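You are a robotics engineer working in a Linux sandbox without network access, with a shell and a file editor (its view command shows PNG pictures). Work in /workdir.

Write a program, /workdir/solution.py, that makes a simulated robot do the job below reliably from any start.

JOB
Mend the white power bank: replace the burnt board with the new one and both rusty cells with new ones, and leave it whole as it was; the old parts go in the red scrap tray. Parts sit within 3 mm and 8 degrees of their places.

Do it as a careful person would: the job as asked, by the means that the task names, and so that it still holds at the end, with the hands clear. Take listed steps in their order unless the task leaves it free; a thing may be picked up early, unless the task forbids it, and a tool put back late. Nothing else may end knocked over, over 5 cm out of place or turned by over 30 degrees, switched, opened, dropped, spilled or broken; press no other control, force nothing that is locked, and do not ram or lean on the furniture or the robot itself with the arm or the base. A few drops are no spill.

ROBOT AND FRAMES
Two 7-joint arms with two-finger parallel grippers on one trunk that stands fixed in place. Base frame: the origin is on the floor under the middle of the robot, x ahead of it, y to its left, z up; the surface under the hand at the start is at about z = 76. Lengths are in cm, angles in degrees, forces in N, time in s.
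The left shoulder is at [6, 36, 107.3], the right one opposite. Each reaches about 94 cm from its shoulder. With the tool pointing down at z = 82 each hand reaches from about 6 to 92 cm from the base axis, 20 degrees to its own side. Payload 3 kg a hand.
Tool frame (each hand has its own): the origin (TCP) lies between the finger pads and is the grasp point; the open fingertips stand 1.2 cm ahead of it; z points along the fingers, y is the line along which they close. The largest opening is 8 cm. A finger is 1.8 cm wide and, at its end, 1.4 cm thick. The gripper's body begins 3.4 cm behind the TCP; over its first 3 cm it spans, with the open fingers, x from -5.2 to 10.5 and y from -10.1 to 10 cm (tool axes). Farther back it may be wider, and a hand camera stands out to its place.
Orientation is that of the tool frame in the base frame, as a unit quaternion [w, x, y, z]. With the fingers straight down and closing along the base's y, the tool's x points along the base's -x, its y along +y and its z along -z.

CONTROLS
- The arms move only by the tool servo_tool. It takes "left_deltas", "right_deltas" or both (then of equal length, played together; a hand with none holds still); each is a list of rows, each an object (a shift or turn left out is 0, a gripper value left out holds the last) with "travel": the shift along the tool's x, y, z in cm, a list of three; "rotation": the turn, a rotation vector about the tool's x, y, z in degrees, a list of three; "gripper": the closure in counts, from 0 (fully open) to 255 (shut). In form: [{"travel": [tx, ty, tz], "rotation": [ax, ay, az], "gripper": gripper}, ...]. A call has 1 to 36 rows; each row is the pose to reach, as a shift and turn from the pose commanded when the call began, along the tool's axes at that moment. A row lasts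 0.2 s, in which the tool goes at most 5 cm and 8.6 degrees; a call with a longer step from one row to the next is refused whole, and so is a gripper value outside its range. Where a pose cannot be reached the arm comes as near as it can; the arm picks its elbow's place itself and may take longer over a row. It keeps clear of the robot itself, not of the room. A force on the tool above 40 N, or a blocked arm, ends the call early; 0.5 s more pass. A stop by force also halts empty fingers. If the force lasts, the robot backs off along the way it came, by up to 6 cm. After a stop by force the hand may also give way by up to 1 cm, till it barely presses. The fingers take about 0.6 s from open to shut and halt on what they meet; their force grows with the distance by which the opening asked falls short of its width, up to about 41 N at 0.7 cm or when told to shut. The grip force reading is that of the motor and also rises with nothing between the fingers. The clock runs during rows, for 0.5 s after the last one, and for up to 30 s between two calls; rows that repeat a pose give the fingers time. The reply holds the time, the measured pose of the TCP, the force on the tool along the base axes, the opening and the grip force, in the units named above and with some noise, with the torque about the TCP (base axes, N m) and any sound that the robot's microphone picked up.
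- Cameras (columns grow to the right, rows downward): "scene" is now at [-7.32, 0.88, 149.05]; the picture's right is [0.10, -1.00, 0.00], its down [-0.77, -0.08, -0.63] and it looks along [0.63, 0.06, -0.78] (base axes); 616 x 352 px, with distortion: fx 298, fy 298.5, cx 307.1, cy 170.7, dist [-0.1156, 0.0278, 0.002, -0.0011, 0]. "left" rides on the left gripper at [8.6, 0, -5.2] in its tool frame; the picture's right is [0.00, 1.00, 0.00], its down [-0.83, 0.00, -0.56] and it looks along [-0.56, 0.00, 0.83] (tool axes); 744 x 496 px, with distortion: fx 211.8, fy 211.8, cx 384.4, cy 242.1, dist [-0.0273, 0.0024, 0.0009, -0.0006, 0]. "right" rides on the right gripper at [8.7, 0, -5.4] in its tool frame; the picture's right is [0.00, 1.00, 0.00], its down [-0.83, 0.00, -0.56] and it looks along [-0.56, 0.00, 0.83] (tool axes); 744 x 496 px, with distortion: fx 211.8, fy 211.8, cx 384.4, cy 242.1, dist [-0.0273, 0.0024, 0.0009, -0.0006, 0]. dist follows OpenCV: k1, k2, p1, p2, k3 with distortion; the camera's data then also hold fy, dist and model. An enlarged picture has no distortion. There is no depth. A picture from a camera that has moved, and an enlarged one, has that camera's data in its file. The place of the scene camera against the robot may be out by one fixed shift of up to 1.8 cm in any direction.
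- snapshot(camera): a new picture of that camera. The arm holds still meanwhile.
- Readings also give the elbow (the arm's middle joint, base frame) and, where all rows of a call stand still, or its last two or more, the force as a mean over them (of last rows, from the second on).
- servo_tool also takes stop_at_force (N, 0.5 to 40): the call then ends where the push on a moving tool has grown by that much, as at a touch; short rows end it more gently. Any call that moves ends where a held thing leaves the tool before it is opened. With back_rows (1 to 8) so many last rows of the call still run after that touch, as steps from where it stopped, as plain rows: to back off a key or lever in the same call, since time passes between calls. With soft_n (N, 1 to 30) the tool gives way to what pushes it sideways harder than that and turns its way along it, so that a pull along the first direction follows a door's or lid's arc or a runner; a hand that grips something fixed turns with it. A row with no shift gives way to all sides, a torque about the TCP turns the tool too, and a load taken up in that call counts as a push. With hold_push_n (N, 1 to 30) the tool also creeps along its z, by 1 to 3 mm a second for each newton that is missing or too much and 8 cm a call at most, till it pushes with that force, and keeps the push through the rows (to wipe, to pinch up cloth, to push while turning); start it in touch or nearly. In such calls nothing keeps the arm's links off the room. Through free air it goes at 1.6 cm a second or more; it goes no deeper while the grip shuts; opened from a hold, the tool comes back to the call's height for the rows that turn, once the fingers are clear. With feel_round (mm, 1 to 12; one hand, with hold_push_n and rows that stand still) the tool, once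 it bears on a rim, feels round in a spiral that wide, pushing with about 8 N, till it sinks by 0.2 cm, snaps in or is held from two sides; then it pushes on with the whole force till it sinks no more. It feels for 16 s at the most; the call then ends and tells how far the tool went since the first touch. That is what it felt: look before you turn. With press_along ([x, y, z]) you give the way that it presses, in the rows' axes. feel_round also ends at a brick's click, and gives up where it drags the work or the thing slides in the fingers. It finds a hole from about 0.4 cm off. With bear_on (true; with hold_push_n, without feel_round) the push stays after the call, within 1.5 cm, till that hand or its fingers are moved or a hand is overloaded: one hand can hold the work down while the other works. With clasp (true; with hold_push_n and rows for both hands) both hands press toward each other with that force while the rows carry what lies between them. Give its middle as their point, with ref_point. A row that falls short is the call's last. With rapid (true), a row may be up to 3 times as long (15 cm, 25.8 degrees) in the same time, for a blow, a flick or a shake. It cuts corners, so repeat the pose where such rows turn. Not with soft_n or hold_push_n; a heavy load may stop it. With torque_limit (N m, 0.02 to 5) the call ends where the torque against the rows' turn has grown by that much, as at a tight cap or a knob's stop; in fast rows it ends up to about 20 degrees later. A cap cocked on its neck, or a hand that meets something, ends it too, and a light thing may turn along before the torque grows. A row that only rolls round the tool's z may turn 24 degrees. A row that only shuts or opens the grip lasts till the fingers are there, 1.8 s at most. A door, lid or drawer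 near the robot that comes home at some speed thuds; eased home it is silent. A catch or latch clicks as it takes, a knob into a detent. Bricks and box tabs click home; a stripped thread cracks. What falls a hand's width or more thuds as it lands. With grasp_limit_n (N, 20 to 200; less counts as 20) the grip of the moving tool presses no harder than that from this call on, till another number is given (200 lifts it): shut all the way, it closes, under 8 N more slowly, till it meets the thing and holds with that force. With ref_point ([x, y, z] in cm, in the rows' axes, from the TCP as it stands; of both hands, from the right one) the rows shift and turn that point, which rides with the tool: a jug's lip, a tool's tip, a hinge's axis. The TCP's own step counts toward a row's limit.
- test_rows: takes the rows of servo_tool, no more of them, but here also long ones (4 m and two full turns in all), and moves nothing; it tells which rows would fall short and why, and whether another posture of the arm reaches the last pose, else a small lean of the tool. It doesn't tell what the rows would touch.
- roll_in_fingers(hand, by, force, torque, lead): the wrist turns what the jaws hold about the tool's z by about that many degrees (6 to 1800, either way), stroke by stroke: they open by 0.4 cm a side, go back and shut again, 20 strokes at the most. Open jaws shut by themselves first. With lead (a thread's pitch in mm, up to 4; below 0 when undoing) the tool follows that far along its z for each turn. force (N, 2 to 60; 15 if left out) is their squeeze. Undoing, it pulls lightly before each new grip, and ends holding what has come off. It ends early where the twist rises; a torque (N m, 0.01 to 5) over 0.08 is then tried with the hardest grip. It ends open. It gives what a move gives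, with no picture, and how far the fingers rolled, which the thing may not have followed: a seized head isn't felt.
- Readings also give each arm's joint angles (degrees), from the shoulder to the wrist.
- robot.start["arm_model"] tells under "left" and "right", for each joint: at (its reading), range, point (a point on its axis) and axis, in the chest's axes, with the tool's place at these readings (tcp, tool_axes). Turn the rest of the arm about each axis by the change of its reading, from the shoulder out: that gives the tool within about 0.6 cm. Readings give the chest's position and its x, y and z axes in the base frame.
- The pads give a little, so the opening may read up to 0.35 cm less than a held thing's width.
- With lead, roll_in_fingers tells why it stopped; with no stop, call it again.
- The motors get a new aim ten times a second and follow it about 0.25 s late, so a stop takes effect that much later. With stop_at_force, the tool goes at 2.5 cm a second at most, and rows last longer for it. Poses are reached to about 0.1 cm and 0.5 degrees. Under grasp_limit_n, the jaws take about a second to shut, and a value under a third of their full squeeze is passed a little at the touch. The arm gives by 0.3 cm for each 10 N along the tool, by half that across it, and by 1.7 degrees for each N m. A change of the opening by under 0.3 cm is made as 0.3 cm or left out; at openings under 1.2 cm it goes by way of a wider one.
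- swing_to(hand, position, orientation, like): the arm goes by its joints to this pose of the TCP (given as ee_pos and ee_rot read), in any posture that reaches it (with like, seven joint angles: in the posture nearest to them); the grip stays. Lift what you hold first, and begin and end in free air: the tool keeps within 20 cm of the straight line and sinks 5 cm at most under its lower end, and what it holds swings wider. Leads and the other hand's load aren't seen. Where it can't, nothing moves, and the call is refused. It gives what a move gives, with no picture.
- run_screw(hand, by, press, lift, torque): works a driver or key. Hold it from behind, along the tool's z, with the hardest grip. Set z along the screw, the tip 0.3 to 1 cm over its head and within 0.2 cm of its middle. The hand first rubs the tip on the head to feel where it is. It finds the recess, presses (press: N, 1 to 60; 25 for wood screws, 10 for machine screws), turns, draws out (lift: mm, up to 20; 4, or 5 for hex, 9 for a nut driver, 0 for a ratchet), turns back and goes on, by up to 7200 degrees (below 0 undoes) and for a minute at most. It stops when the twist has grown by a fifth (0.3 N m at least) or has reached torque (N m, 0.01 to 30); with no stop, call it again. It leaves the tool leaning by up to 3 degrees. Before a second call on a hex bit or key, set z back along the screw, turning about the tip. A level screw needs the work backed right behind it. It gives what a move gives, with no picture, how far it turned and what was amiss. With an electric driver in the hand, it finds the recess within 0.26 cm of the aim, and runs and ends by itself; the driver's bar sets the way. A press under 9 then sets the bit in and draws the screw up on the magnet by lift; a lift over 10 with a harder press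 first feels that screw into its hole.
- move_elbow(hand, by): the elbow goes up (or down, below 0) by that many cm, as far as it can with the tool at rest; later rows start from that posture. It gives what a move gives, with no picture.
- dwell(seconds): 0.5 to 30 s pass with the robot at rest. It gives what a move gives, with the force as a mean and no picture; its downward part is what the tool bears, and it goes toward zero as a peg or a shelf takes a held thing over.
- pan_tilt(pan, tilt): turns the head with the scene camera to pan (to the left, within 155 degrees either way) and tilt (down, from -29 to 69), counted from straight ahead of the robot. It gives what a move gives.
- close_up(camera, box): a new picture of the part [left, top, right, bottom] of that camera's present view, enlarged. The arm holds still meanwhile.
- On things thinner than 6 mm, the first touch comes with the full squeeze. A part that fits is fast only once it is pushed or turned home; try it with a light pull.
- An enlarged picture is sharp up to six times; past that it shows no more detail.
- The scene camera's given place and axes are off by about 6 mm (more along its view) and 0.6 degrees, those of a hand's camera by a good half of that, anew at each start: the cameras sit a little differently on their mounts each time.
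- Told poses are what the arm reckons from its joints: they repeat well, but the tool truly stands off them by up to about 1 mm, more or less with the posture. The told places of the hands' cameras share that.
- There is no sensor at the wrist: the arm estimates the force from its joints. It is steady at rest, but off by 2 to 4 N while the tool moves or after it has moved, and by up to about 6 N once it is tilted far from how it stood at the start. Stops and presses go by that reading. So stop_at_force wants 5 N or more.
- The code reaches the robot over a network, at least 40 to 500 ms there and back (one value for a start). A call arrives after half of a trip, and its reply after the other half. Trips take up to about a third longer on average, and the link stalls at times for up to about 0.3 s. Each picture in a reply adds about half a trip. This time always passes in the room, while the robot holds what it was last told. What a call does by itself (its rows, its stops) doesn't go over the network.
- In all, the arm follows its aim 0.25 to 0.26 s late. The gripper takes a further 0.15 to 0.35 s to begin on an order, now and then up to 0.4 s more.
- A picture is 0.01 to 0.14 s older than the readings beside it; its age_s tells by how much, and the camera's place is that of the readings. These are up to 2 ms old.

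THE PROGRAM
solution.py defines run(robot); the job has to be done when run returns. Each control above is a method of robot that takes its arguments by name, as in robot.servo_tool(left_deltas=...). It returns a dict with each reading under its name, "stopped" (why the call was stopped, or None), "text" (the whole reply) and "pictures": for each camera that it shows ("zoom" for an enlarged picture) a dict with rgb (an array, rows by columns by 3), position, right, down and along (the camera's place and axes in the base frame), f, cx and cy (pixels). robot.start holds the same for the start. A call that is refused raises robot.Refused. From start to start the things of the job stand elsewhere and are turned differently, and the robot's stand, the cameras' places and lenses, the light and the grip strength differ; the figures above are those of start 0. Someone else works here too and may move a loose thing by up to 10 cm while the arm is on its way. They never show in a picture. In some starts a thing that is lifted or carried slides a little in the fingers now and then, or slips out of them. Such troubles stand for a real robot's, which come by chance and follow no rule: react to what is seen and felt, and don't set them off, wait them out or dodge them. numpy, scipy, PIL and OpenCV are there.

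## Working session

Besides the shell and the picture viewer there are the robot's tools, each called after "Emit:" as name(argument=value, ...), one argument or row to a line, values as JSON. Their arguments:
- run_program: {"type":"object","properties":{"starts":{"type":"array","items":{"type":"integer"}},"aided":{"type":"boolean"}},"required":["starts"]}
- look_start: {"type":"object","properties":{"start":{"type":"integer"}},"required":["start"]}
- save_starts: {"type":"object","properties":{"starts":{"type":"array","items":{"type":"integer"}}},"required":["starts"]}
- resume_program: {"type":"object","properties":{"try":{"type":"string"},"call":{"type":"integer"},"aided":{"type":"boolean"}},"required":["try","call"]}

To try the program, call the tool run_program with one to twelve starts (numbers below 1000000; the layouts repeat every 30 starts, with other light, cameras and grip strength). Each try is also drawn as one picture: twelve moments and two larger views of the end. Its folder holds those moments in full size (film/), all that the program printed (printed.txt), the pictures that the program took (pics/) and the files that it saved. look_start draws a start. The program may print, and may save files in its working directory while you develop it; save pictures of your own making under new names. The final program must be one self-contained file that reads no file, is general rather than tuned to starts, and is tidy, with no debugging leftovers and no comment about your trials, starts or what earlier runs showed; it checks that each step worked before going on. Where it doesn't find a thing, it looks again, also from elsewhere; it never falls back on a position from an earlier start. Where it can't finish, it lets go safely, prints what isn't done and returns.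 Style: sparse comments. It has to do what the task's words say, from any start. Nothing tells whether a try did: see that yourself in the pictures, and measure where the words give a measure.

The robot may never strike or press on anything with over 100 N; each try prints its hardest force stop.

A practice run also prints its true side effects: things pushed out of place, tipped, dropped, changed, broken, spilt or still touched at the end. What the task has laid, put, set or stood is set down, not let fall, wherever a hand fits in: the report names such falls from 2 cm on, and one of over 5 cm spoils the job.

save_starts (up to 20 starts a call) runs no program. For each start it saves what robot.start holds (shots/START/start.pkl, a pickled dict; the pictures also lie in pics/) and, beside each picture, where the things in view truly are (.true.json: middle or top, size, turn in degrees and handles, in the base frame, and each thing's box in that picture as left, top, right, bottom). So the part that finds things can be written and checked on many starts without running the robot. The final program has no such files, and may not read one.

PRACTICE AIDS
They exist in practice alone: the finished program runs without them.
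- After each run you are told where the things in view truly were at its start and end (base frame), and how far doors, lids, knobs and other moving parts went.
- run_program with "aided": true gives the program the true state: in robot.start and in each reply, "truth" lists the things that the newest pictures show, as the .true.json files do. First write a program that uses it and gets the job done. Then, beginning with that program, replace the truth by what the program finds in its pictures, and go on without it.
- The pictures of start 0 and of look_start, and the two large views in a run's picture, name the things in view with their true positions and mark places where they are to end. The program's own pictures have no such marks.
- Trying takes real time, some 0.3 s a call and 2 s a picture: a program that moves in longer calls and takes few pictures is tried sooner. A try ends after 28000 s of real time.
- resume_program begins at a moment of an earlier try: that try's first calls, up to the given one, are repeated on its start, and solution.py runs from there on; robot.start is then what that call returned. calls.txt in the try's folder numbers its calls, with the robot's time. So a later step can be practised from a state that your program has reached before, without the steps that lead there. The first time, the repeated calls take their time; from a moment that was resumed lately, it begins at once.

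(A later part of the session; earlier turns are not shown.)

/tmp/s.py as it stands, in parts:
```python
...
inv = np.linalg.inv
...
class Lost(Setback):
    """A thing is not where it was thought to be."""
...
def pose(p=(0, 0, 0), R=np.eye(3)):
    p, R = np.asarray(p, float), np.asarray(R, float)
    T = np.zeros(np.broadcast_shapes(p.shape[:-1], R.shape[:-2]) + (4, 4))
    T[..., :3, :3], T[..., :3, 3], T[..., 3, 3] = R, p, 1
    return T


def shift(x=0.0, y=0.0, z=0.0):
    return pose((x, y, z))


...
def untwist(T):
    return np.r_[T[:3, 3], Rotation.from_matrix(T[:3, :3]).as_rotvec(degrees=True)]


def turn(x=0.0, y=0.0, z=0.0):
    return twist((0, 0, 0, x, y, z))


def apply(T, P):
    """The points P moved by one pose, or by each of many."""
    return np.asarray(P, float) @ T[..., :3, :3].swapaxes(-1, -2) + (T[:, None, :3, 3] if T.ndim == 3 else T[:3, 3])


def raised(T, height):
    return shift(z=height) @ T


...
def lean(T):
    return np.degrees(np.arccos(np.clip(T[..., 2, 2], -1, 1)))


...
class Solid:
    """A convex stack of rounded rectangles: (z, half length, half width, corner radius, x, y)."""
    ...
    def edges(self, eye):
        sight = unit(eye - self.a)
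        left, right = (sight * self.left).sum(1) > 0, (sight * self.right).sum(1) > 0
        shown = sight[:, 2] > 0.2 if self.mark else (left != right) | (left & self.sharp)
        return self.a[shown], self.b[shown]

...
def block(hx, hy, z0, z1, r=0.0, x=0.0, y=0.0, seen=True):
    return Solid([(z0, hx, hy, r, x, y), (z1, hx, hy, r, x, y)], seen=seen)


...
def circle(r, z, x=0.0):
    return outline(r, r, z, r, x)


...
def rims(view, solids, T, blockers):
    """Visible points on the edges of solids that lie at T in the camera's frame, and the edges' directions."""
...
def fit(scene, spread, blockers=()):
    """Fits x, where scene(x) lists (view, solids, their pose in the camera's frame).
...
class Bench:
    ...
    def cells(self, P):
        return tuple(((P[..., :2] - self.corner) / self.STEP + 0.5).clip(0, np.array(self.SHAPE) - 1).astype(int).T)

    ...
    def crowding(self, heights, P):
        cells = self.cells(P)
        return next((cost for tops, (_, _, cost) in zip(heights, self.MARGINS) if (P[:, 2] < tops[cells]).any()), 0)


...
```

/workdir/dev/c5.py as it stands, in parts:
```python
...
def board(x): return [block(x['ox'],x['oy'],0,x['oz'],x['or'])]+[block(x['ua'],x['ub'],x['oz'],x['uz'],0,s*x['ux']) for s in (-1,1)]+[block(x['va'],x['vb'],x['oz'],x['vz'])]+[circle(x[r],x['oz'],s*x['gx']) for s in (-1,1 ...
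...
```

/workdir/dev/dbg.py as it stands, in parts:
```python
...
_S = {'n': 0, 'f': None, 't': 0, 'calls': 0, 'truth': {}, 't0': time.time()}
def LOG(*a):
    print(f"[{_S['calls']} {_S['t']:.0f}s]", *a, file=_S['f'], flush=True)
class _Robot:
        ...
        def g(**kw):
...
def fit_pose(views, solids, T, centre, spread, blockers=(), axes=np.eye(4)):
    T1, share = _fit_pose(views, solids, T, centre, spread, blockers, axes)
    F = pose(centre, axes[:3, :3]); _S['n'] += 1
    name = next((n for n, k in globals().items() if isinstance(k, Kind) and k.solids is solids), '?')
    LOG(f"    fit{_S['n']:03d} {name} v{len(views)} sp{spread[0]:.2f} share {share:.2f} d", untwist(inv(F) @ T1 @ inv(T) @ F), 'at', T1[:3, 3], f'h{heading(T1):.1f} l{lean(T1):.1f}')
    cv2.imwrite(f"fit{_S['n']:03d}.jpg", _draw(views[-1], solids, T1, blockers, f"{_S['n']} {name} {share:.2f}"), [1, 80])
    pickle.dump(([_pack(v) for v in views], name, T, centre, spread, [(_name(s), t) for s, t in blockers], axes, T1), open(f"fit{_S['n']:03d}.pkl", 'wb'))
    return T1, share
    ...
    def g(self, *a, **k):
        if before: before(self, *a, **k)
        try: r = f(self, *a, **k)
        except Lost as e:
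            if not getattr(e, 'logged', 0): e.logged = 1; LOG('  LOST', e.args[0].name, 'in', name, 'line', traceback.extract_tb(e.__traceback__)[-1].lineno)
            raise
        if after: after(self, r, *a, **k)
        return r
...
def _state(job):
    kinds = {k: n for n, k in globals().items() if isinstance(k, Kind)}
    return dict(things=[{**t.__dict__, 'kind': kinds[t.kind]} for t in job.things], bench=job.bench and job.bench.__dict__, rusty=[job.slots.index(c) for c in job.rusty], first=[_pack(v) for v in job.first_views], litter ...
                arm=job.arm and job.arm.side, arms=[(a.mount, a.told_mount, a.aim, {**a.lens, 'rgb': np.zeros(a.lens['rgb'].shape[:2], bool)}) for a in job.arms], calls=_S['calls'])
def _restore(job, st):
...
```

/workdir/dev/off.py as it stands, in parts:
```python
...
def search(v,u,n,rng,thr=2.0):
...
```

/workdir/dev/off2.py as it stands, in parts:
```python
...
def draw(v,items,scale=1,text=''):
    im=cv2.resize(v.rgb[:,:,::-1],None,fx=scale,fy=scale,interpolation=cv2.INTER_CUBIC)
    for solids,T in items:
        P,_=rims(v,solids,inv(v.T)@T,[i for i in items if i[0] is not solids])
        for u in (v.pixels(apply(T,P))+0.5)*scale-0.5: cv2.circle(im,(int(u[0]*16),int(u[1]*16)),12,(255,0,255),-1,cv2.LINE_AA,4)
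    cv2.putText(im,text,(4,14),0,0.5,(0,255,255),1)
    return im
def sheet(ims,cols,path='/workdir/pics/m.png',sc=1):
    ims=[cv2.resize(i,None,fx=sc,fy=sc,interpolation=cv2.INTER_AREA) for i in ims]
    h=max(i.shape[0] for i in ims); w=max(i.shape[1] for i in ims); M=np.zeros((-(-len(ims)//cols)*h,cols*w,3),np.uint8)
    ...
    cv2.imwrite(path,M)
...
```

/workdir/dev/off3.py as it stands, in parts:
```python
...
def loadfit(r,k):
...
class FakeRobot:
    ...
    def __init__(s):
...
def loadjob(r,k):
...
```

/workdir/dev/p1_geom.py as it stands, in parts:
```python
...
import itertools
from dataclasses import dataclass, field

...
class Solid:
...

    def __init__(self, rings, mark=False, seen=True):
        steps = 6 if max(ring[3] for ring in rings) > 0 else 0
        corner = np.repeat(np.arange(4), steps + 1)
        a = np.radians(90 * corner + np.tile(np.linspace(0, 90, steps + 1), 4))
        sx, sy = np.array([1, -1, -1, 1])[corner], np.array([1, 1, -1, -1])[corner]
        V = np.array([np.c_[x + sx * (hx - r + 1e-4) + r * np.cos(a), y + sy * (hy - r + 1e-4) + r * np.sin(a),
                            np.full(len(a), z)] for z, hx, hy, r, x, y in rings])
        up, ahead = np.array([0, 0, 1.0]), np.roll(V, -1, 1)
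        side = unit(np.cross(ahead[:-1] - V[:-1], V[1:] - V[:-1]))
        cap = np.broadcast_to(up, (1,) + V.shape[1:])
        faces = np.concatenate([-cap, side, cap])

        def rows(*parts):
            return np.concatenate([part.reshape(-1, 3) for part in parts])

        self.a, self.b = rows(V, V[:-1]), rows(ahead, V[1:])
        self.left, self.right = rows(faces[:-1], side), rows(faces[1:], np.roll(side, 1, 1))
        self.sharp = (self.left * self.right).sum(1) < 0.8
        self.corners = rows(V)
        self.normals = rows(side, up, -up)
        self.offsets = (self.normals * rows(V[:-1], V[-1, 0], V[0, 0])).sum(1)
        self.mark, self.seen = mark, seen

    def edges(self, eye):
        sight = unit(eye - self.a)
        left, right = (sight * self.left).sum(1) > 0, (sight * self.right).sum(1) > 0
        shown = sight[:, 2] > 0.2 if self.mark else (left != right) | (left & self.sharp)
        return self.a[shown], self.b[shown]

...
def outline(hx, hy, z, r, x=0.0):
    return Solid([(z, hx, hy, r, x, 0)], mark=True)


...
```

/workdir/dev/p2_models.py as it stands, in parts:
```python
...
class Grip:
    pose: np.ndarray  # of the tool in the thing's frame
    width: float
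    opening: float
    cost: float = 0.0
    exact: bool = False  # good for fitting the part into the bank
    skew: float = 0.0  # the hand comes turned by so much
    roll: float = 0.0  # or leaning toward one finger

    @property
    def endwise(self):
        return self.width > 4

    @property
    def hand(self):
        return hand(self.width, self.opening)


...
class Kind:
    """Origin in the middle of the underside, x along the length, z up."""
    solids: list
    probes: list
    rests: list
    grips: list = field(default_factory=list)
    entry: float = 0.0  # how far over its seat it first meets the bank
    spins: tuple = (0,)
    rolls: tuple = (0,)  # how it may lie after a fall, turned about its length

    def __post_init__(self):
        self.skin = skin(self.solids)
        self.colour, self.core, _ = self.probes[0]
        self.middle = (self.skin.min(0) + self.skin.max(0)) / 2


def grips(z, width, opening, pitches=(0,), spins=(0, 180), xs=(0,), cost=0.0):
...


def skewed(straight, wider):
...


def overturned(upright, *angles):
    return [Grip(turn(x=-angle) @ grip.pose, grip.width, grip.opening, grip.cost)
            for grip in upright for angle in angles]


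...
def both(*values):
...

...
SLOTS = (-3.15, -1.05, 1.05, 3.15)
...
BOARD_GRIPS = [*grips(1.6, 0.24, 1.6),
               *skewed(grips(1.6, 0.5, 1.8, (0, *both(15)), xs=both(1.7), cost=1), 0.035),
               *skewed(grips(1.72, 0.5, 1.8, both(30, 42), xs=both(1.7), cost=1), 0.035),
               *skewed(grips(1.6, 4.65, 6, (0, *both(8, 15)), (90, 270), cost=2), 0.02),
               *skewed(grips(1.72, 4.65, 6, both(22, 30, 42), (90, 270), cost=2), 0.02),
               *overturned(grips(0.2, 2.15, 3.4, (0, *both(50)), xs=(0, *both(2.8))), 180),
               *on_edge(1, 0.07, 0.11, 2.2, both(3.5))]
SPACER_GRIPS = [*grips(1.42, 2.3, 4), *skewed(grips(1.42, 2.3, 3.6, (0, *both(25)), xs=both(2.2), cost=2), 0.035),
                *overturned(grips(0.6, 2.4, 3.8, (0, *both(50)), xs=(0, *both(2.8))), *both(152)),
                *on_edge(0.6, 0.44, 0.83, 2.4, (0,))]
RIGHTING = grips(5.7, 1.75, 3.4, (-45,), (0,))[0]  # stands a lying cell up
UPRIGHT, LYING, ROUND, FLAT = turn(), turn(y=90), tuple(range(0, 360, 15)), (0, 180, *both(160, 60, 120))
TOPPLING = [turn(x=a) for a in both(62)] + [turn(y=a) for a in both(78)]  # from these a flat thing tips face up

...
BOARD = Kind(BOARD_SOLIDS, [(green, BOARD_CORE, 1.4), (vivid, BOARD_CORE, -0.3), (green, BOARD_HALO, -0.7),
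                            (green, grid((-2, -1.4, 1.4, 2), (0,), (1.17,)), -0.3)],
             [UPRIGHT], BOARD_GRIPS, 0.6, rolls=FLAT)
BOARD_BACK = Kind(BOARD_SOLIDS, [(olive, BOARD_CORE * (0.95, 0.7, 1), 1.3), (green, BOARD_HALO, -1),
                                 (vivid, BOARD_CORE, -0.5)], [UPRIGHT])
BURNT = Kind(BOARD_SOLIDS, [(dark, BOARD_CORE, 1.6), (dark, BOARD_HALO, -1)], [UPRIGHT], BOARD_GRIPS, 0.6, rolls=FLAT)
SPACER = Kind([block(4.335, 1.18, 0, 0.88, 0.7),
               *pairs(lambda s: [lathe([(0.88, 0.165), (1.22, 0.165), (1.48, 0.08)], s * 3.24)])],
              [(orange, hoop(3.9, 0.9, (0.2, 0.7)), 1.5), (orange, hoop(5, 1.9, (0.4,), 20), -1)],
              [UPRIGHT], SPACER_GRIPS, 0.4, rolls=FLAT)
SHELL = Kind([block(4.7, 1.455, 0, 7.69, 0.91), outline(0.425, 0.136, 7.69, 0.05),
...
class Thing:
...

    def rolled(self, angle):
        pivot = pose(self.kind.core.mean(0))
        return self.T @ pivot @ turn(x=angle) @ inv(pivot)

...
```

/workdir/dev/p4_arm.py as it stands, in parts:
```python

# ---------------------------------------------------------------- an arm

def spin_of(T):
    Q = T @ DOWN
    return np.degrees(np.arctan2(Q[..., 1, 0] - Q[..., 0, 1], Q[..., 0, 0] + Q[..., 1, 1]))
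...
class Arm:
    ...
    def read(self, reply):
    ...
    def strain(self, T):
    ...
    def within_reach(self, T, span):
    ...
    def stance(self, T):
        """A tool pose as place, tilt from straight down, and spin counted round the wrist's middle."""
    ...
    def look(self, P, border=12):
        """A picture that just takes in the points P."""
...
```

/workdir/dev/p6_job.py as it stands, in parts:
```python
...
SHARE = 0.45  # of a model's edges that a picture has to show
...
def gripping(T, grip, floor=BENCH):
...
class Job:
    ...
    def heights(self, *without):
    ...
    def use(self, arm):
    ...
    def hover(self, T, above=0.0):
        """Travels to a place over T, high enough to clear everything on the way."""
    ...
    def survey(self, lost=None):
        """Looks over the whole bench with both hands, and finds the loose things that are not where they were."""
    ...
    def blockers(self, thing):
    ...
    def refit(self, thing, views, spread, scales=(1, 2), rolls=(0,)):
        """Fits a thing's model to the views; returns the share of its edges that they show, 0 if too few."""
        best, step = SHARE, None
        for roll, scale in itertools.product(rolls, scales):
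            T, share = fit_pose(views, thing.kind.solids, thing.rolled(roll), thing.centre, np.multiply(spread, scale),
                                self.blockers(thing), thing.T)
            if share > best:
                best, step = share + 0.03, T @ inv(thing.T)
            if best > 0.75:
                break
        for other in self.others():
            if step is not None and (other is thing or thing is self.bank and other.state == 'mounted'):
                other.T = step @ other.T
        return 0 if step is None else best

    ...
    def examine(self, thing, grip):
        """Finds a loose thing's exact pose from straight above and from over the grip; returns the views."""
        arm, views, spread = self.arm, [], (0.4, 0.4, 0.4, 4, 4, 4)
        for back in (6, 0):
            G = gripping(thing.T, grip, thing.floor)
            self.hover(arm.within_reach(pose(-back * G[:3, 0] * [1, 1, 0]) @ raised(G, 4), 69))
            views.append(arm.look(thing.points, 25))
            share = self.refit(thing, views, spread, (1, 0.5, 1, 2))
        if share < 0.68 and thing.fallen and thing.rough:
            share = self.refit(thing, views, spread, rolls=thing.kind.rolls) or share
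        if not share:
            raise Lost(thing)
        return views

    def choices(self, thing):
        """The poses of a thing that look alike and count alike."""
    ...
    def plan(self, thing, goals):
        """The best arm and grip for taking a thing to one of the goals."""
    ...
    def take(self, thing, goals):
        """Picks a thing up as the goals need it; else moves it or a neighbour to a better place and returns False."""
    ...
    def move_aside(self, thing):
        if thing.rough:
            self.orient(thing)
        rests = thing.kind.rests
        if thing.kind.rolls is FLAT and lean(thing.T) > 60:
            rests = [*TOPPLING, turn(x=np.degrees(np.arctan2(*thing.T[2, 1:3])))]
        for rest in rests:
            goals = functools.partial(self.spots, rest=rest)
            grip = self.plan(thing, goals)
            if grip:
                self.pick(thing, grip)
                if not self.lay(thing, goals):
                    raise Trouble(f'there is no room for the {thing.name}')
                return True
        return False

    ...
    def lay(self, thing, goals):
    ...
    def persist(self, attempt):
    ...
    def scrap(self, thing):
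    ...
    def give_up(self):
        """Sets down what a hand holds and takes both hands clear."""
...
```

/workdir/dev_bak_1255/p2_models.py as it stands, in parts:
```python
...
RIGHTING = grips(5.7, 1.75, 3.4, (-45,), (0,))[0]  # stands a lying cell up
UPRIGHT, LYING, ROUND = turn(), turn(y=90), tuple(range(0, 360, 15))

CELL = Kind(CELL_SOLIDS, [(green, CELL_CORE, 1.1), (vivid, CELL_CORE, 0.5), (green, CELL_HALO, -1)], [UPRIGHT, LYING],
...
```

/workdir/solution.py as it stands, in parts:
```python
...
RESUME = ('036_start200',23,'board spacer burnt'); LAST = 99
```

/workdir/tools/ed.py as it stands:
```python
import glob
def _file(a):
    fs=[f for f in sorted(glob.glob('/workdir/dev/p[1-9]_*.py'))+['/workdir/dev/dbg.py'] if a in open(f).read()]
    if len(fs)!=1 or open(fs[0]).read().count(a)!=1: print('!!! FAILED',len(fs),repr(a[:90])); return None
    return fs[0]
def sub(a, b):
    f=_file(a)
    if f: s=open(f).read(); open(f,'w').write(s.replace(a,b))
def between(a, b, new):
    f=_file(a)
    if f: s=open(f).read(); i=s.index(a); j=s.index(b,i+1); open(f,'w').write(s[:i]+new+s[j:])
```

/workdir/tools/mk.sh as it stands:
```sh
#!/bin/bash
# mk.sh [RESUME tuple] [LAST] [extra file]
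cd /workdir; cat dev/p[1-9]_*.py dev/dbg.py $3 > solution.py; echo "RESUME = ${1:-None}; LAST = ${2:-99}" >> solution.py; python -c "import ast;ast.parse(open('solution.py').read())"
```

```bash
cd /workdir; python tools/rl.py 038
```

```text
@259 STEP 1 board
@285 find BOARD 0.47 (([68.93, 8.65, 77.77]), 'h90 l12')
@285 find BOARD_BACK 1.12 (([52.13, 13.84, 78.93]), 'h-132 l38')
   fit001 BOARD .55/36 .55/36 .56/36 .56/36  best fit003 [51.82 13.47 78.73] h-136.3
   fit005 BOARD .40/36 .40/36 .40/36 .40/36 .40/36 .27/36 .68/144 .70/144 .39/143 .69/144 .41/143 .67/144 .19/62 .22/69 .17/63 .25/59 .24/115 .22/108 .16/122 .19/117  best fit012 [51.85 13.58 78.85] h-136.3
@289 plan new board right None None
@294 plan new board left (([-2.8, 0.2, 130. , -0. ]), 2.15, 0.0) [50.3 12.1 80.66 9.57 -10.15 43.82]
   fit025 BOARD .81/144  best fit025 [51.86 13.66 78.86] h-136.1
   fit026 BOARD .69/144 .69/144 .69/144 .69/144  best fit026 [51.84 13.67 78.87] h-136.1
@302 picked new board w 2.16 hold [-0.03 0. 0. 0. -0.05 -0. ]
   fit030 BOARD .68/144 .68/144  best fit030 [51.78 13.71 84.04] h-136.0
@304 hold True [-0.01 -0.01 0.03 -0.04 -0.35 0.22] w 2.16
@305 choose (([40.72, 35.85, 82.63, 45.31, 26.21, -59.76]), 'lean 78')
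   fit032 BOARD .65/78 .67/78  best fit033 [40.29 36.54 88.71] h-61.3
@309 hold True [-0.03 -0. 0.03 0.03 -0.36 0.12] w 2.16
@312 servo_tool {'stop_at_force': 6} STOP: touch row 10 [] [40.75, 35.85, 82.69] F [-0.9, 0.0, -1.8] w 2.16
@312 lower short 0.03 [0.01 0.03 -0.04 -0.15 0.03 -0.2 ]
   fit034 BOARD .30/80 .30/80  best fit034 [40.55 36.58 79.85] h-44.9
@315 LOST new board in lay line 1472
@315 RECOVER new board loose
@342 find BOARD 1.12 (([41.92, 33.55, 76.61]), 'h119 l0')
@342 find BOARD_BACK 1.24 (([42.12, 33.48, 76.66]), 'h-60 l2')
   fit036 BOARD .88/0  best fit036 [41.94 33.67 75.94] h-60.7
   fit037 BOARD .79/1  best fit037 [41.91 33.66 75.95] h-60.7
@349 traces agree 0.38
@349 traces agree 0.47
@351 plan new board left (([-0. , -1.6, 0. , 0. ]), 0.24, 0.0) [41.89 33.65 77.55 0.21 -0.93 -60.68]
   fit038 BOARD .85/0  best fit038 [41.95 33.68 75.97] h-60.7
   fit039 BOARD .80/1  best fit039 [41.93 33.66 75.98] h-60.6
@359 picked new board w 0.22 hold [0.04 0. 0.01 0. 0.06 0. ]
   fit040 BOARD .72/0 .71/0  best fit040 [41.91 33.71 78.99] h-60.7
@361 hold True [0.08 0. -0. 0.05 0.04 -0.02] w 0.22
@362 choose (([36.03, 4.95, 77.6 , -0.04, -0.05, -90.02]), 'lean 0')
   fit042 BOARD .70/0 .70/0  best fit042 [36. 4.97 84.73] h-90.0
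@365 hold True [0.09 0. -0.03 0.03 0.09 -0.03] w 0.22
@368 servo_tool {'stop_at_force': 6} STOP: touch row 9 [] [36.02, 4.94, 77.55] F [3.1, -1.0, 1.1] w 0.22
@368 lower short -0.02 [0. -0.01 0.02 -0.06 -0.15 -0.03]
   fit044 BOARD .80/0  best fit044 [36.02 5. 76. ] h-89.9
@371 DONE board
@371 STEP 1 spacer
@399 find SPACER 1.48 (([54.55, 9.47, 77.02]), 'h154 l6')
   fit045 SPACER .78/6  best fit045 [54.39 9.46 76.95] h-25.0
   fit046 SPACER .68/7 .59/6 .67/3 .64/4  best fit046 [54.38 9.48 77. ] h-24.9
@406 plan spacer left None None
@408 plan burnt board left (([-1.7, -1.6, 0. , 0. ]), 0.5, 0) [62.38 12.09 77.62 0.5 0.18 -165.84]
   fit050 BOARD .83/0  best fit050 [63.9 12.55 75.96] h-164.6
   fit051 BOARD .77/0  best fit051 [63.9 12.57 75.95] h-164.6
@416 picked burnt board w 0.5 hold [0.02 0. -0. 0. 0.14 0. ]
   fit052 BOARD .72/0 .72/0  best fit052 [63.91 12.57 81.64] h-164.6
@418 hold True [0.03 -0.01 -0.03 -0. 0.11 0.05] w 0.5
@419 choose (([54.04, 35.3 , 77.57, -0.11, 0. , -89.95]), 'lean 0')
   fit054 BOARD .73/0 .73/0  best fit054 [54. 37.05 86.12] h-90.0
@422 hold True [0.03 -0.01 -0.03 -0.07 0.18 0.02] w 0.5
@425 servo_tool {'stop_at_force': 6} STOP: touch row 12 [] [54.08, 35.29, 77.53] F [3.2, 1.1, 0.4] w 0.5
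@425 lower short -0.04 [-0. 0.04 0.04 -0.32 0.09 0.02]
   fit056 BOARD .81/1  best fit056 [54.1 37.03 76. ] h-89.8
@428 plan spacer left None None
@428 Trouble: Traceback (most recent call last):
 try: job.persist(attempt); LOG('DONE', name)
 if attempt():
 return job.take(thing, job.seats) and job.lay(thing, job.spots)
 raise Trouble(f'there is no way to take the {thing.name}')
<run_path>.Trouble: there is no way to take the spacer
@431 STEP 1 burnt
@459 find BURNT 1.31 (([53.93, 36.04, 76.8 ]), 'h-90 l4')
   fit057 BOARD .86/1  best fit057 [54.1 36.99 75.94] h-89.9
   fit058 BOARD .80/1  best fit058 [54.12 37. 75.94] h-89.8
@465 plan burnt board left (([-0. , -1.6, 0. , 0. ]), 0.24, 0.0) [54.15 37.01 77.54 -0.46 1.01 -89.85]
   fit059 BOARD .85/1  best fit059 [54.08 37.02 75.95] h-89.9
   fit060 BOARD .77/1  best fit060 [54.1 37.01 75.96] h-89.9
@473 picked burnt board w 0.22 hold [-0.02 0. 0.06 0. -0. 0. ]
   fit061 BOARD .70/0 .72/0  best fit062 [54.1 37.04 79.09] h-89.8
@475 hold True [0.03 -0.01 0.01 -0.06 0.09 0. ] w 0.22
@476 choose (([50.01, 17.46, 78.01, -0.06, -0.09, 0.14]), 'lean 0')
   fit063 TRAY .84/0  best fit063 [50.01 19.52 75.93] h89.8
   fit064 BOARD .75/0 .77/0  best fit065 [49.97 17.44 84.68] h0.2
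@480 hold True [0.02 -0. 0.02 0.06 0.05 -0.01] w 0.22
@483 servo_tool {'stop_at_force': 6} STOP: touch row 10 [] [50.03, 17.48, 78.0] F [0.6, 0.5, 0.7] w 0.22
@483 lower short -0.02 [-0.03 0.03 0.02 0.17 -0.29 -0.1 ]
   fit066 TRAY .92/0  best fit066 [49.98 19.54 75.96] h90.1
83 lines
```

```bash
cd /workdir && cat > dev/t26.py <<'E'
exec(open('/workdir/dev/off3.py').read())
import re
def cases(pat,name,n):
    out=[]
    for f in sorted(glob.glob(f'/workdir/runs/{pat}/log.txt')):
        seen=set()
        for l in open(f):
            m=re.search(r'\[(\d+) \d+s\] +fit(\d+) (\w+) v2 sp\S+ share (\S+)',l)
            if m and m[3]==name and m[1] not in seen and float(m[4])>0.38: seen.add(m[1]); out.append((f.split('/')[3],int(m[2]),float(m[4])))
    out.sort(key=lambda c:c[2]); return out[:n//2]+out[n//2::max(1,len(out)//(n//2))][:n//2]
def test(r,k):
    V,solids,T,centre,spread,bl,axes,T1=loadfit(r,k); th=Thing('x',SPACER if solids is SPACER.solids else BOARD,T=T1); res={}
    for roll in FLAT[:4]:
        for s in (1,2):
            Tn,sh=fit_pose(V,solids,th.rolled(roll),th.centre,np.multiply((.4,.4,.4,4,4,4),s),bl,T1); key=lean(Tn)>90
            n=len(rims(V[-1],solids,inv(V[-1].T)@Tn,bl)[0])
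            res[key]=max(res.get(key,(0,)),(round(float(sh),2),round(float(lean(Tn))),n))
    print(r,k,'up',res.get(False),'flipped',res.get(True),flush=True)
if sys.argv[1]=='a':
    for r,k,_ in cases('033_*','SPACER',6)+[('038_start200',46,0),('038_start200',5,0)]: test(r,k)
    print()
    for r,k,_ in cases('02[6-8]*','SPACER',6): test(r,k)
else:
    for r,k,_ in cases('02[6-8]*','BOARD',12): test(r,k)
E
(python dev/t26.py a > /tmp/a.txt &  python dev/t26.py b > /tmp/b.txt; wait); cat /tmp/a.txt; echo; cat /tmp/b.txt
```

```text
033_start162 16 up (0.55, 12, 197) flipped (0.97, 152, 215)
033_start162 21 up (0.56, 5, 194) flipped (0.99, 152, 210)
033_start162 2 up (0.69, 13, 221) flipped (0.87, 152, 198)
033_start162 29 up (0.89, 90, 175) flipped (0.89, 90, 190)
038_start200 46 up (0.7, 7, 227) flipped (0.95, 152, 198)
038_start200 5 up (0.4, 36, 351) flipped (0.71, 144, 191)

026_start107 67 up (0.9, 0, 200) flipped (0.99, 179, 171)
026_start101 64 up (0.91, 0, 199) flipped (0.97, 180, 170)
026_start103 64 up (0.92, 0, 196) flipped (0.99, 180, 169)
026_start104 69 up (0.9, 0, 197) flipped (0.95, 180, 168)
028_start1042 64 up (0.91, 0, 199) flipped (0.99, 180, 170)
026_start105 64 up (0.92, 0, 198) flipped (0.96, 180, 169)

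027_start116 94 up (0.68, 2, 317) flipped (0.76, 179, 162)
026_start110 77 up (0.71, 3, 360) flipped (0.85, 178, 164)
027_start135 77 up (0.7, 2, 355) flipped (0.87, 180, 163)
027_start116 89 up (0.67, 2, 350) flipped (0.78, 179, 161)
028_start1045 90 up (0.75, 2, 311) flipped (0.86, 180, 161)
027_start135 84 up (0.73, 2, 323) flipped (0.87, 178, 163)
026_start101 79 up (0.74, 1, 345) flipped (0.89, 180, 159)
028_start1047 87 up (0.82, 6, 398) flipped (0.95, 175, 211)
028_start1043 86 up (0.78, 0, 323) flipped (0.88, 179, 161)
027_start129 99 up (0.82, 0, 414) flipped (0.97, 180, 218)
028_start1037 79 up (0.82, 10, 326) flipped (0.94, 171, 163)
028_start1048 77 up (0.86, 0, 315) flipped (0.94, 178, 159)
```

```bash
cd /workdir && python - <<'E'
exec(open('tools/ed.py').read())
sub('''    rolls: tuple = (0,)  # how it may lie after a fall, turned about its length
''','''    face: float = 0.0  # a flat part lies face up if a picture shows this share of its edges
''')
sub('''UPRIGHT, LYING, ROUND, FLAT = turn(), turn(y=90), tuple(range(0, 360, 15)), (0, 180, *both(160, 60, 120))
''','''UPRIGHT, LYING, ROUND = turn(), turn(y=90), tuple(range(0, 360, 15))
''')
sub('''             [UPRIGHT], BOARD_GRIPS, 0.6, rolls=FLAT)''','''             [UPRIGHT], BOARD_GRIPS, 0.6, face=0.63)''')
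sub('''[UPRIGHT], BOARD_GRIPS, 0.6, rolls=FLAT)
''','''[UPRIGHT], BOARD_GRIPS, 0.6, face=0.63)
''')
sub('''SPACER_GRIPS, 0.4, rolls=FLAT)''','''SPACER_GRIPS, 0.4, face=0.82)''')
sub('''        if share < 0.68 and thing.fallen and thing.rough:
            share = self.refit(thing, views, spread, rolls=thing.kind.rolls) or share
''','''        if share < thing.kind.face and thing.fallen and thing.rough:
            share = self.refit(thing, views, spread, rolls=(180, *both(160, 120, 60), 0)) or share
''')
sub('''thing.kind.rolls is FLAT and''','''thing.kind.face and''')
sub('''    return [Grip(turn(x=-angle) @ grip.pose, grip.width, grip.opening, grip.cost)
            for grip in upright for angle in angles]
''','''    return [replace(grip, pose=turn(x=-angle) @ grip.pose, exact=False)
            for grip in skewed(upright, 0.035) for angle in angles]
''')
sub('import dataclass, field','import dataclass, field, replace')
sub('''        best, step = SHARE, None
        for roll, scale''','''        best, step = SHARE, None
        for roll, scale''')
E
cat > dev/t27.py <<'E'
exec(open('/workdir/dev/off3.py').read())
job=loadjob('036_start200',23); job.board.T=job.burnt.T=None
V,solids,T,centre,spread,bl,axes,T1=loadfit('038_start200',46); th=job.spacer; th.T=T1
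print(job.refit(th,V,(.4,.4,.4,4,4,4),rolls=(180,*both(160,120,60),0)),lean(th.T),th.centre)
for rest in [*TOPPLING, turn(x=np.degrees(np.arctan2(*th.T[2,1:3])))]:
    t=time.time(); g=job.plan(th,functools.partial(job.spots,rest=rest)); print(untwist(rest)[3:],g and (untwist(g.pose),g.skew,job.arm.side,job.arm.stance(gripping(th.T,g))),round(time.time()-t,1))
E
python dev/t27.py
```

```text
0.7568292682926829 172.9553997983279 [54.31   9.521 77.102]
[-62.   0.   0.] None 0.5
[62.  0.  0.] None 0.5
[  0. -78.   0.] None 0.4
[ 0. 78.  0.] None 0.2
[173.099   0.      0.   ] None 0.3
```

```bash
cd /workdir && python - <<'E'
exec(open('tools/ed.py').read())
between('''    def refit(self, thing, views, spread, scales=(1, 2), rolls=(0,)):''','''            if share > best:
''','''    def refit(self, thing, views, spread, scales=(1, 2)):
        """Fits a thing's model to the views; returns the share of its edges that they show, 0 if too few."""
        best, step = SHARE, None
        for scale in scales:
            T, share = fit_pose(views, thing.kind.solids, thing.T, thing.centre, np.multiply(spread, scale),
                                self.blockers(thing), thing.T)
''')
between('''    def examine(self, thing, grip):''','''    def choices(''','''    def examine(self, thing, grip):
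        """Finds a loose thing's exact pose from straight above and from over the grip; returns the views."""
        arm, views = self.arm, []
        for back in (6, 0):
            G = gripping(thing.T, grip, thing.floor)
            self.hover(arm.within_reach(pose(-back * G[:3, 0] * [1, 1, 0]) @ raised(G, 4), 69))
            views.append(arm.look(thing.points, 25))
            share = self.refit(thing, views, (0.4, 0.4, 0.4, 4, 4, 4), (1, 0.5, 1, 2))
        if thing.fallen and thing.rough and share < thing.kind.face:
            fits = [fit_pose(views, thing.kind.solids, thing.rolled(roll), thing.centre, (0.5, 0.5, 0.5, 8, 4, 4),
                             self.blockers(thing), thing.T) for roll in range(0, 360, 15)]
            thing.T, share = max([(thing.T, share), *fits], key=lambda pair: pair[1])
        if share < SHARE:
            raise Lost(thing)
        return views

''')
E
cat > dev/t27.py <<'E'
exec(open('/workdir/dev/off3.py').read())
job=loadjob('036_start200',23); job.board.T=job.burnt.T=None
V,solids,T,centre,spread,bl,axes,T1=loadfit('038_start200',46); th=job.spacer; th.T=T1
t=time.time(); fits=[fit_pose(V,th.kind.solids,th.rolled(roll),th.centre,(0.5,0.5,0.5,8,4,4),job.blockers(th),th.T) for roll in range(0,360,15)]
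print([(round(lean(T)),round(float(s),2)) for T,s in fits],time.time()-t); th.T=max(fits,key=lambda p:p[1])[0]; print(th.centre,th.T.round(2))
H=job.heights(th); b=job.bench
for g in th.kind.grips:
    G=gripping(th.T,g,th.floor); st=[float(a.strain(G)) for a in job.arms]
    if min(st)<np.inf:
        P=apply(G,g.hand); bad=P[P[:,2]<H[0][b.cells(P)]]
        if len(bad)<25: print(untwist(g.pose).round(0),g.skew,g.roll,np.round(st,1),len(bad),bad.mean(0).round(1) if len(bad) else b.crowding(H,P))
E
python dev/t27.py
```

```text
[(28, 0.89), (4, 0.65), (3, 0.5), (27, 0.64), (32, 0.59), (76, 0.53), (90, 0.53), (84, 0.61), (142, 0.64), (152, 0.95), (152, 0.95), (152, 0.95), (162, 0.68), (177, 0.68), (176, 0.61), (157, 0.6), (148, 0.59), (132, 0.62), (97, 0.52), (58, 0.53), (29, 0.71), (28, 0.88), (28, 0.88), (28, 0.88)] 9.081341981887817
[54.266  9.457 76.683] [[ 0.91 -0.37 -0.19 54.41]
 [-0.42 -0.8  -0.43  9.77]
 [ 0.01  0.47 -0.88 77.34]
 [ 0.    0.    0.    1.  ]]
[   3.    0.   -1.   -0.   44. -175.] 18 0.0 [1.1 0.7] 3 [55.6  5.1 77.2]
[   3.    0.   -1.   -0.   44. -175.] 36 0.0 [0.7 1.2] 13 [52.4  8.5 80.9]
[  3.   0.  -1. -69. -37. 149.] 36 0.0 [inf 6.2] 16 [61.9 13.7 79.2]
[ 3.  0. -1. 28. -0.  0.] 18 0.0 [1.5 2. ] 3 [55.6  5.1 77.2]
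[ 3.  0. -1. 28. -0.  0.] 36 0.0 [2.1 1.4] 6 [55.3 12.3 77.8]
```

```bash
cd /workdir && python - <<'E'
exec(open('tools/ed.py').read())
sub('''    def __init__(self, rings, mark=False, seen=True):''','''    def __init__(self, rings, mark=0, seen=True):''')
sub('''shown = sight[:, 2] > 0.2 if self.mark''','''shown = sight[:, 2] * self.mark > 0.2 if self.mark''')
sub('''    return Solid([(z, hx, hy, r, x, 0)], mark=True)''','''    """A line on a top face, or on the underside."""
    return Solid([(z, hx, hy, r, x, 0)], mark=1 if z > 0 else -1)''')
sub('''SPACER = Kind([block(4.335, 1.18, 0, 0.88, 0.7),''','''SPACER = Kind([block(4.335, 1.18, 0, 0.88, 0.7), *(circle(0.95, 0, x) for x in SLOTS),''')
sub('''    face: float = 0.0  # a flat part lies face up if a picture shows this share of its edges
''','''    flat: bool = False  # may lie face down after a fall
''')
sub('''             [UPRIGHT], BOARD_GRIPS, 0.6, face=0.63)''','''             [UPRIGHT], BOARD_GRIPS, 0.6, flat=True)''')
sub('''[UPRIGHT], BOARD_GRIPS, 0.6, face=0.63)
''','''[UPRIGHT], BOARD_GRIPS, 0.6, flat=True)
''')
sub('face=0.82','flat=True')
sub('thing.kind.face and lean','thing.kind.flat and lean')
between('''        if thing.fallen and thing.rough and share < thing.kind.face:''','''        if share < SHARE:''','''        if thing.fallen and thing.rough and thing.kind.flat:
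            thing.T, share = way_up(thing, views, self.blockers(thing))
''')
sub('''

# ---------------------------------------------------------------- an arm
''','''

def way_up(thing, views, blockers):
    """Fits a thing turned every way about its length, and keeps the pose that explains most edges."""
    solids, pivot = thing.kind.solids, pose(thing.kind.core.mean(0))

    def evidence(result):
        T, share = result
        return (share - 0.3) * len(rims(views[-1], solids, inv(views[-1].T) @ T, ())[0])

    return max((fit_pose(views, solids, thing.T @ pivot @ turn(x=roll) @ inv(pivot), thing.centre,
                         (0.5, 0.5, 0.5, 8, 4, 4), blockers, thing.T) for roll in range(0, 360, 20)), key=evidence)


# ---------------------------------------------------------------- an arm
''')
between('''
    def rolled(self, angle):''','''
    @property
    def centre''','')
sub('for grip in skewed(upright, 0.035) for','for grip in skewed(upright, 0.03) for')
sub('grips(0.6, 2.4, 3.8, (0, *both(50)), xs=(0, *both(2.8)))','grips(0.6, 2.4, 3.2, (0, *both(50)), xs=(0, *both(3.2)))')
sub('grips(0.2, 2.15, 3.4, (0, *both(50)), xs=(0, *both(2.8)))','grips(0.2, 2.15, 3, (0, *both(50)), xs=(0, *both(2.8)))')
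E
cat > dev/t26.py <<'E'
exec(open('/workdir/dev/off3.py').read())
def test(r,k):
    V,solids,T,centre,spread,bl,axes,T1=loadfit(r,k); th=Thing('x',SPACER if solids is SPACER.solids else BOARD,T=T1)
    t=time.time(); T,sh=way_up(th,V,bl); print(r,k,round(float(sh),2),round(float(lean(T))),round(time.time()-t),flush=True); return draw(V[-1],[(solids,T)],1)
if sys.argv[1]=='a': sheet([test(*c) for c in (('033_start162',16),('033_start162',2),('033_start162',29),('038_start200',46),('038_start200',5),('026_start107',67))],3,sc=0.5)
else: [test(*c) for c in (('027_start116',94),('027_start135',77),('028_start1047',87),('022_start34',78),('022_start31',83),('022_start46',100),('022_start31',68))]
E
(python dev/t26.py a > /tmp/a.txt &  python dev/t26.py b > /tmp/b.txt; wait); cat /tmp/a.txt; echo; cat /tmp/b.txt
```

```text
033_start162 16 0.94 153 14
033_start162 2 0.86 153 13
033_start162 29 0.89 90 15
038_start200 46 0.93 152 15
038_start200 5 0.68 144 17
026_start107 67 0.9 0 13

027_start116 94 0.67 2 14
027_start135 77 0.7 2 14
028_start1047 87 0.82 6 15
022_start34 78 0.81 12 13
022_start31 83 0.79 15 13
022_start46 100 0.71 25 14
022_start31 68 0.91 1 8
```

View /workdir/pics/m.png

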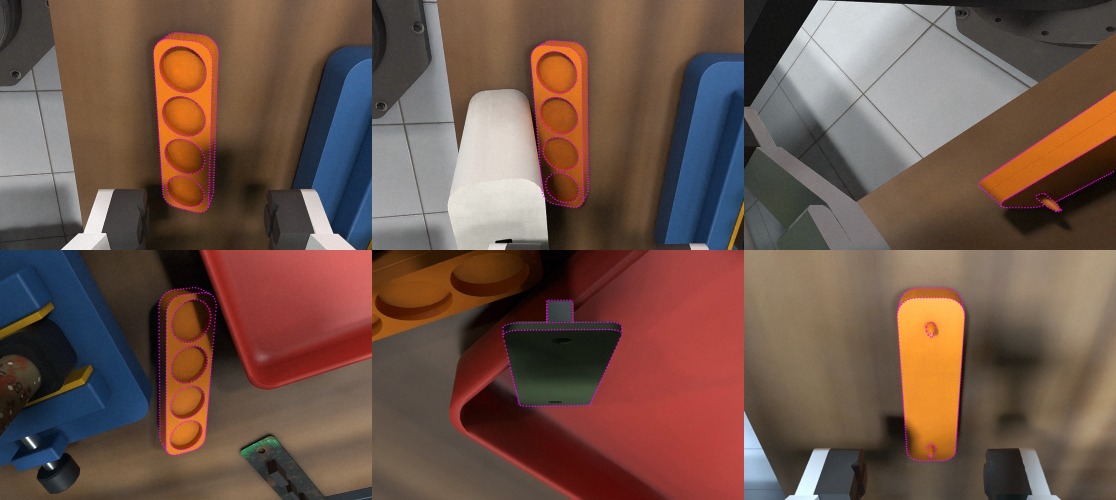

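```bash
cd /workdir && cat > dev/redo.py <<'E'

def run(robot):
    _S['f'] = open('log.txt', 'w'); r = _Robot(robot)
    r.start = {**robot.start, 'pictures': {s: robot.snapshot(camera=s)['pictures'][s] for s in ('left', 'right')}}
    job = Job(r); _restore(job, pickle.load(open(f'/workdir/runs/{RESUME[0]}/state{RESUME[1]:02d}.pkl', 'rb')))
    names = RESUME[2].split()
    for t in job.things:
        if t.T is not None and t.centre[2] < 70: t.T, t.state = None, 'scrapped'
    if RESUME[1] < 30:
        for name in names:
            t = getattr(job, name); t.fallen = True; t.T = shift(x=-30) @ upright(t.T, t.kind.middle)
        job.survey()
    for k, name in enumerate(names):
        thing = getattr(job, name); LOG('STEP 1', name, 'state', 30 + k); pickle.dump(_state(job), open(f'state{30 + k}.pkl', 'wb'))
        def attempt():
            if thing is job.burnt: return job.scrap(thing)
            return job.take(thing, job.seats) and job.lay(thing, job.spots)
        try: job.persist(attempt); LOG('DONE', name)
        except Exception: LOG('Trouble:', traceback.format_exc()[-600:]); job.give_up()
    job.use(None); LOG('END')
E
tools/mk.sh "('036_start181',23,'burnt spacer board shell')" 99 dev/redo.py
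```

```text
(no output)
```

Emit:
resume_program(
  try="036_start181",
  call=193,
)

```text
start 181: the program crashed; ended at 502 s after 106 calls; force stops 0; side effects: pb burnt was dropped, not set down; picture: runs/039_start181/film.png
truly, at the start (base frame, cm): green cell middle [37.0, -19.6, 79.2], turned -151.0 degrees; green cell middle [60.7, -10.5, 79.2], turned 21.0 degrees; new board middle [45.2, -22.9, 77.5], turned -137.0 degrees; white outer shell middle [50.0, 6.0, 83.5], turned -90.0 degrees; burnt board middle [50.0, 6.0, 86.4], turned -90.0 degrees; scrap top [50.0, 24.5, 76.4], turned -90.0 degrees; alcohol dish middle [69.0, -18.0, 84.4], slid to -0.0 (shut 0.0, open 0.7); alcohol dispenser middle [69.0, -18.0, 79.7], turned 90.0 degrees; glue tin lid middle [69.0, -8.0, 77.7], turned 90.0 degrees; tin of ultraviolet glue middle [69.0, -8.0, 77.0], turned 90.0 degrees; tool pot middle [69.5, 1.2, 80.9], turned 90.0 degrees; new parts stand middle [47.4, -14.5, 76.7], turned -91.0 degrees; screen cleaner spray trigger middle [83.6, 2.5, 94.0], turned to -0.0 degrees (shut 0.0, open 20.0); glue brush middle [77.0, -12.1, 76.6], turned 96.0 degrees; screen cleaner spray middle [80.5, 2.5, 87.2], turned -180.0 degrees; blue bench vice middle [50.9, 6.0, 78.0], turned -90.0 degrees
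truly, at the end (base frame, cm): green cell middle [37.0, -19.6, 79.2], turned -151.0 degrees; green cell middle [50.0, 7.0, 82.0], turned -90.0 degrees; green cell middle [60.7, -10.5, 79.2], turned 21.0 degrees; green cell middle [50.0, 2.8, 82.0], turned -90.0 degrees; orange cell spacer middle [53.2, 33.6, 78.4], turned -90.0 degrees; new board middle [48.1, -5.6, 76.7], turned -168.0 degrees; white outer shell middle [41.5, 6.0, 79.8], turned -90.0 degrees; burnt board middle [53.7, 16.2, 76.6], turned 1.0 degrees; rusty cell middle [50.0, 9.1, 82.0], turned -90.0 degrees; rusty cell middle [50.0, 4.9, 82.0], turned -90.0 degrees; scrap top [50.0, 24.5, 76.4], turned -90.0 degrees; blue bench vice middle [50.9, 6.0, 78.0], turned -90.0 degrees; red scrap tray middle [50.0, 24.5, 77.2], turned -90.0 degrees; tool pot middle [69.5, 1.2, 80.9], turned 90.0 degrees; cell charger key middle [70.2, 9.7, 78.6], slid to -0.0 (shut 0.0, open 0.2); warming plate key middle [68.6, 25.2, 79.3], slid to -0.0 (shut 0.0, open 0.2)
truly, parts that move: alcohol dish slides from 0 (shut) to 7 (open) mm: -0 at the start, -0 to -0 on the way, -0 at the end; screen cleaner spray trigger turns from 0 (shut) to 20 (open) degrees: -0 at the start, -0 to -0 on the way, -0 at the end; ultraviolet lamp box key slides from 0 (shut) to 2 (open) mm: -0 at the start, -0 to -0 on the way, -0 at the end; warming plate dial turns from -90 (shut) to 90 (open) degrees: -90 at the start, -90 to -90 on the way, -90 at the end; ultraviolet box lid turns from 0 (shut) to 100 (open) degrees: -0 at the start, -0 to -0 on the way, -0 at the end; cell charger key slides from 0 (shut) to 2 (open) mm: -0 at the start, -0 to -0 on the way, -0 at the end; warming plate key slides from 0 (shut) to 2 (open) mm: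 -0 at the start, -0 to -0 on the way, -0 at the end
Traceback (most recent call last):
  File "solution.py", line 1843, in run
    job.survey()
    ~~~~~~~~~~^^
  File "solution.py", line 1151, in survey
    raise Trouble(f'the {missing[0]} is not to be found')
<run_path>.Trouble: the new board is not to be found
```

```bash
cd /workdir; python tools/rl.py 039 0 200 | grep -v "hold True\|touch row.*\[\] .* w \|lower short -\?0.0" | cut -c1-150 | head -70
```

```text
@219 find SHELL 1.49 (([41.29, 5.81, 80.12]), 'h92 l1')
@219 find BURNT 1.06 (([48.16, -5.74, 76.68]), 'h-169 l1')
@219 find SPACER 1.42 (([53.04, 33.33, 78.43]), 'h-88 l19')
@219 find BOARD 0.37 (([68.88, 13.71, 77.8 ]), 'h86 l12')
@219 find BOARD_BACK 0.03 (([48.25, 6.68, 80.67]), 'h1 l1')
@245 find BOARD 0.37 (([68.78, 13.61, 77.9 ]), 'h-92 l12')
@245 find BOARD_BACK 0.53 (([68.76, 11.81, 77.58]), 'h93 l4')
@271 find BOARD 0.37 (([71.77, 9.34, 77.65]), 'h-1 l0')
@271 find BOARD_BACK 0.53 (([68.74, 11.79, 77.64]), 'h93 l5')
@297 find BOARD 0.36 (([68.83, 13.7 , 77.82]), 'h87 l15')
@297 find BOARD_BACK 0.49 (([68.85, 11.88, 77.5 ]), 'h92 l4')
11 lines
```

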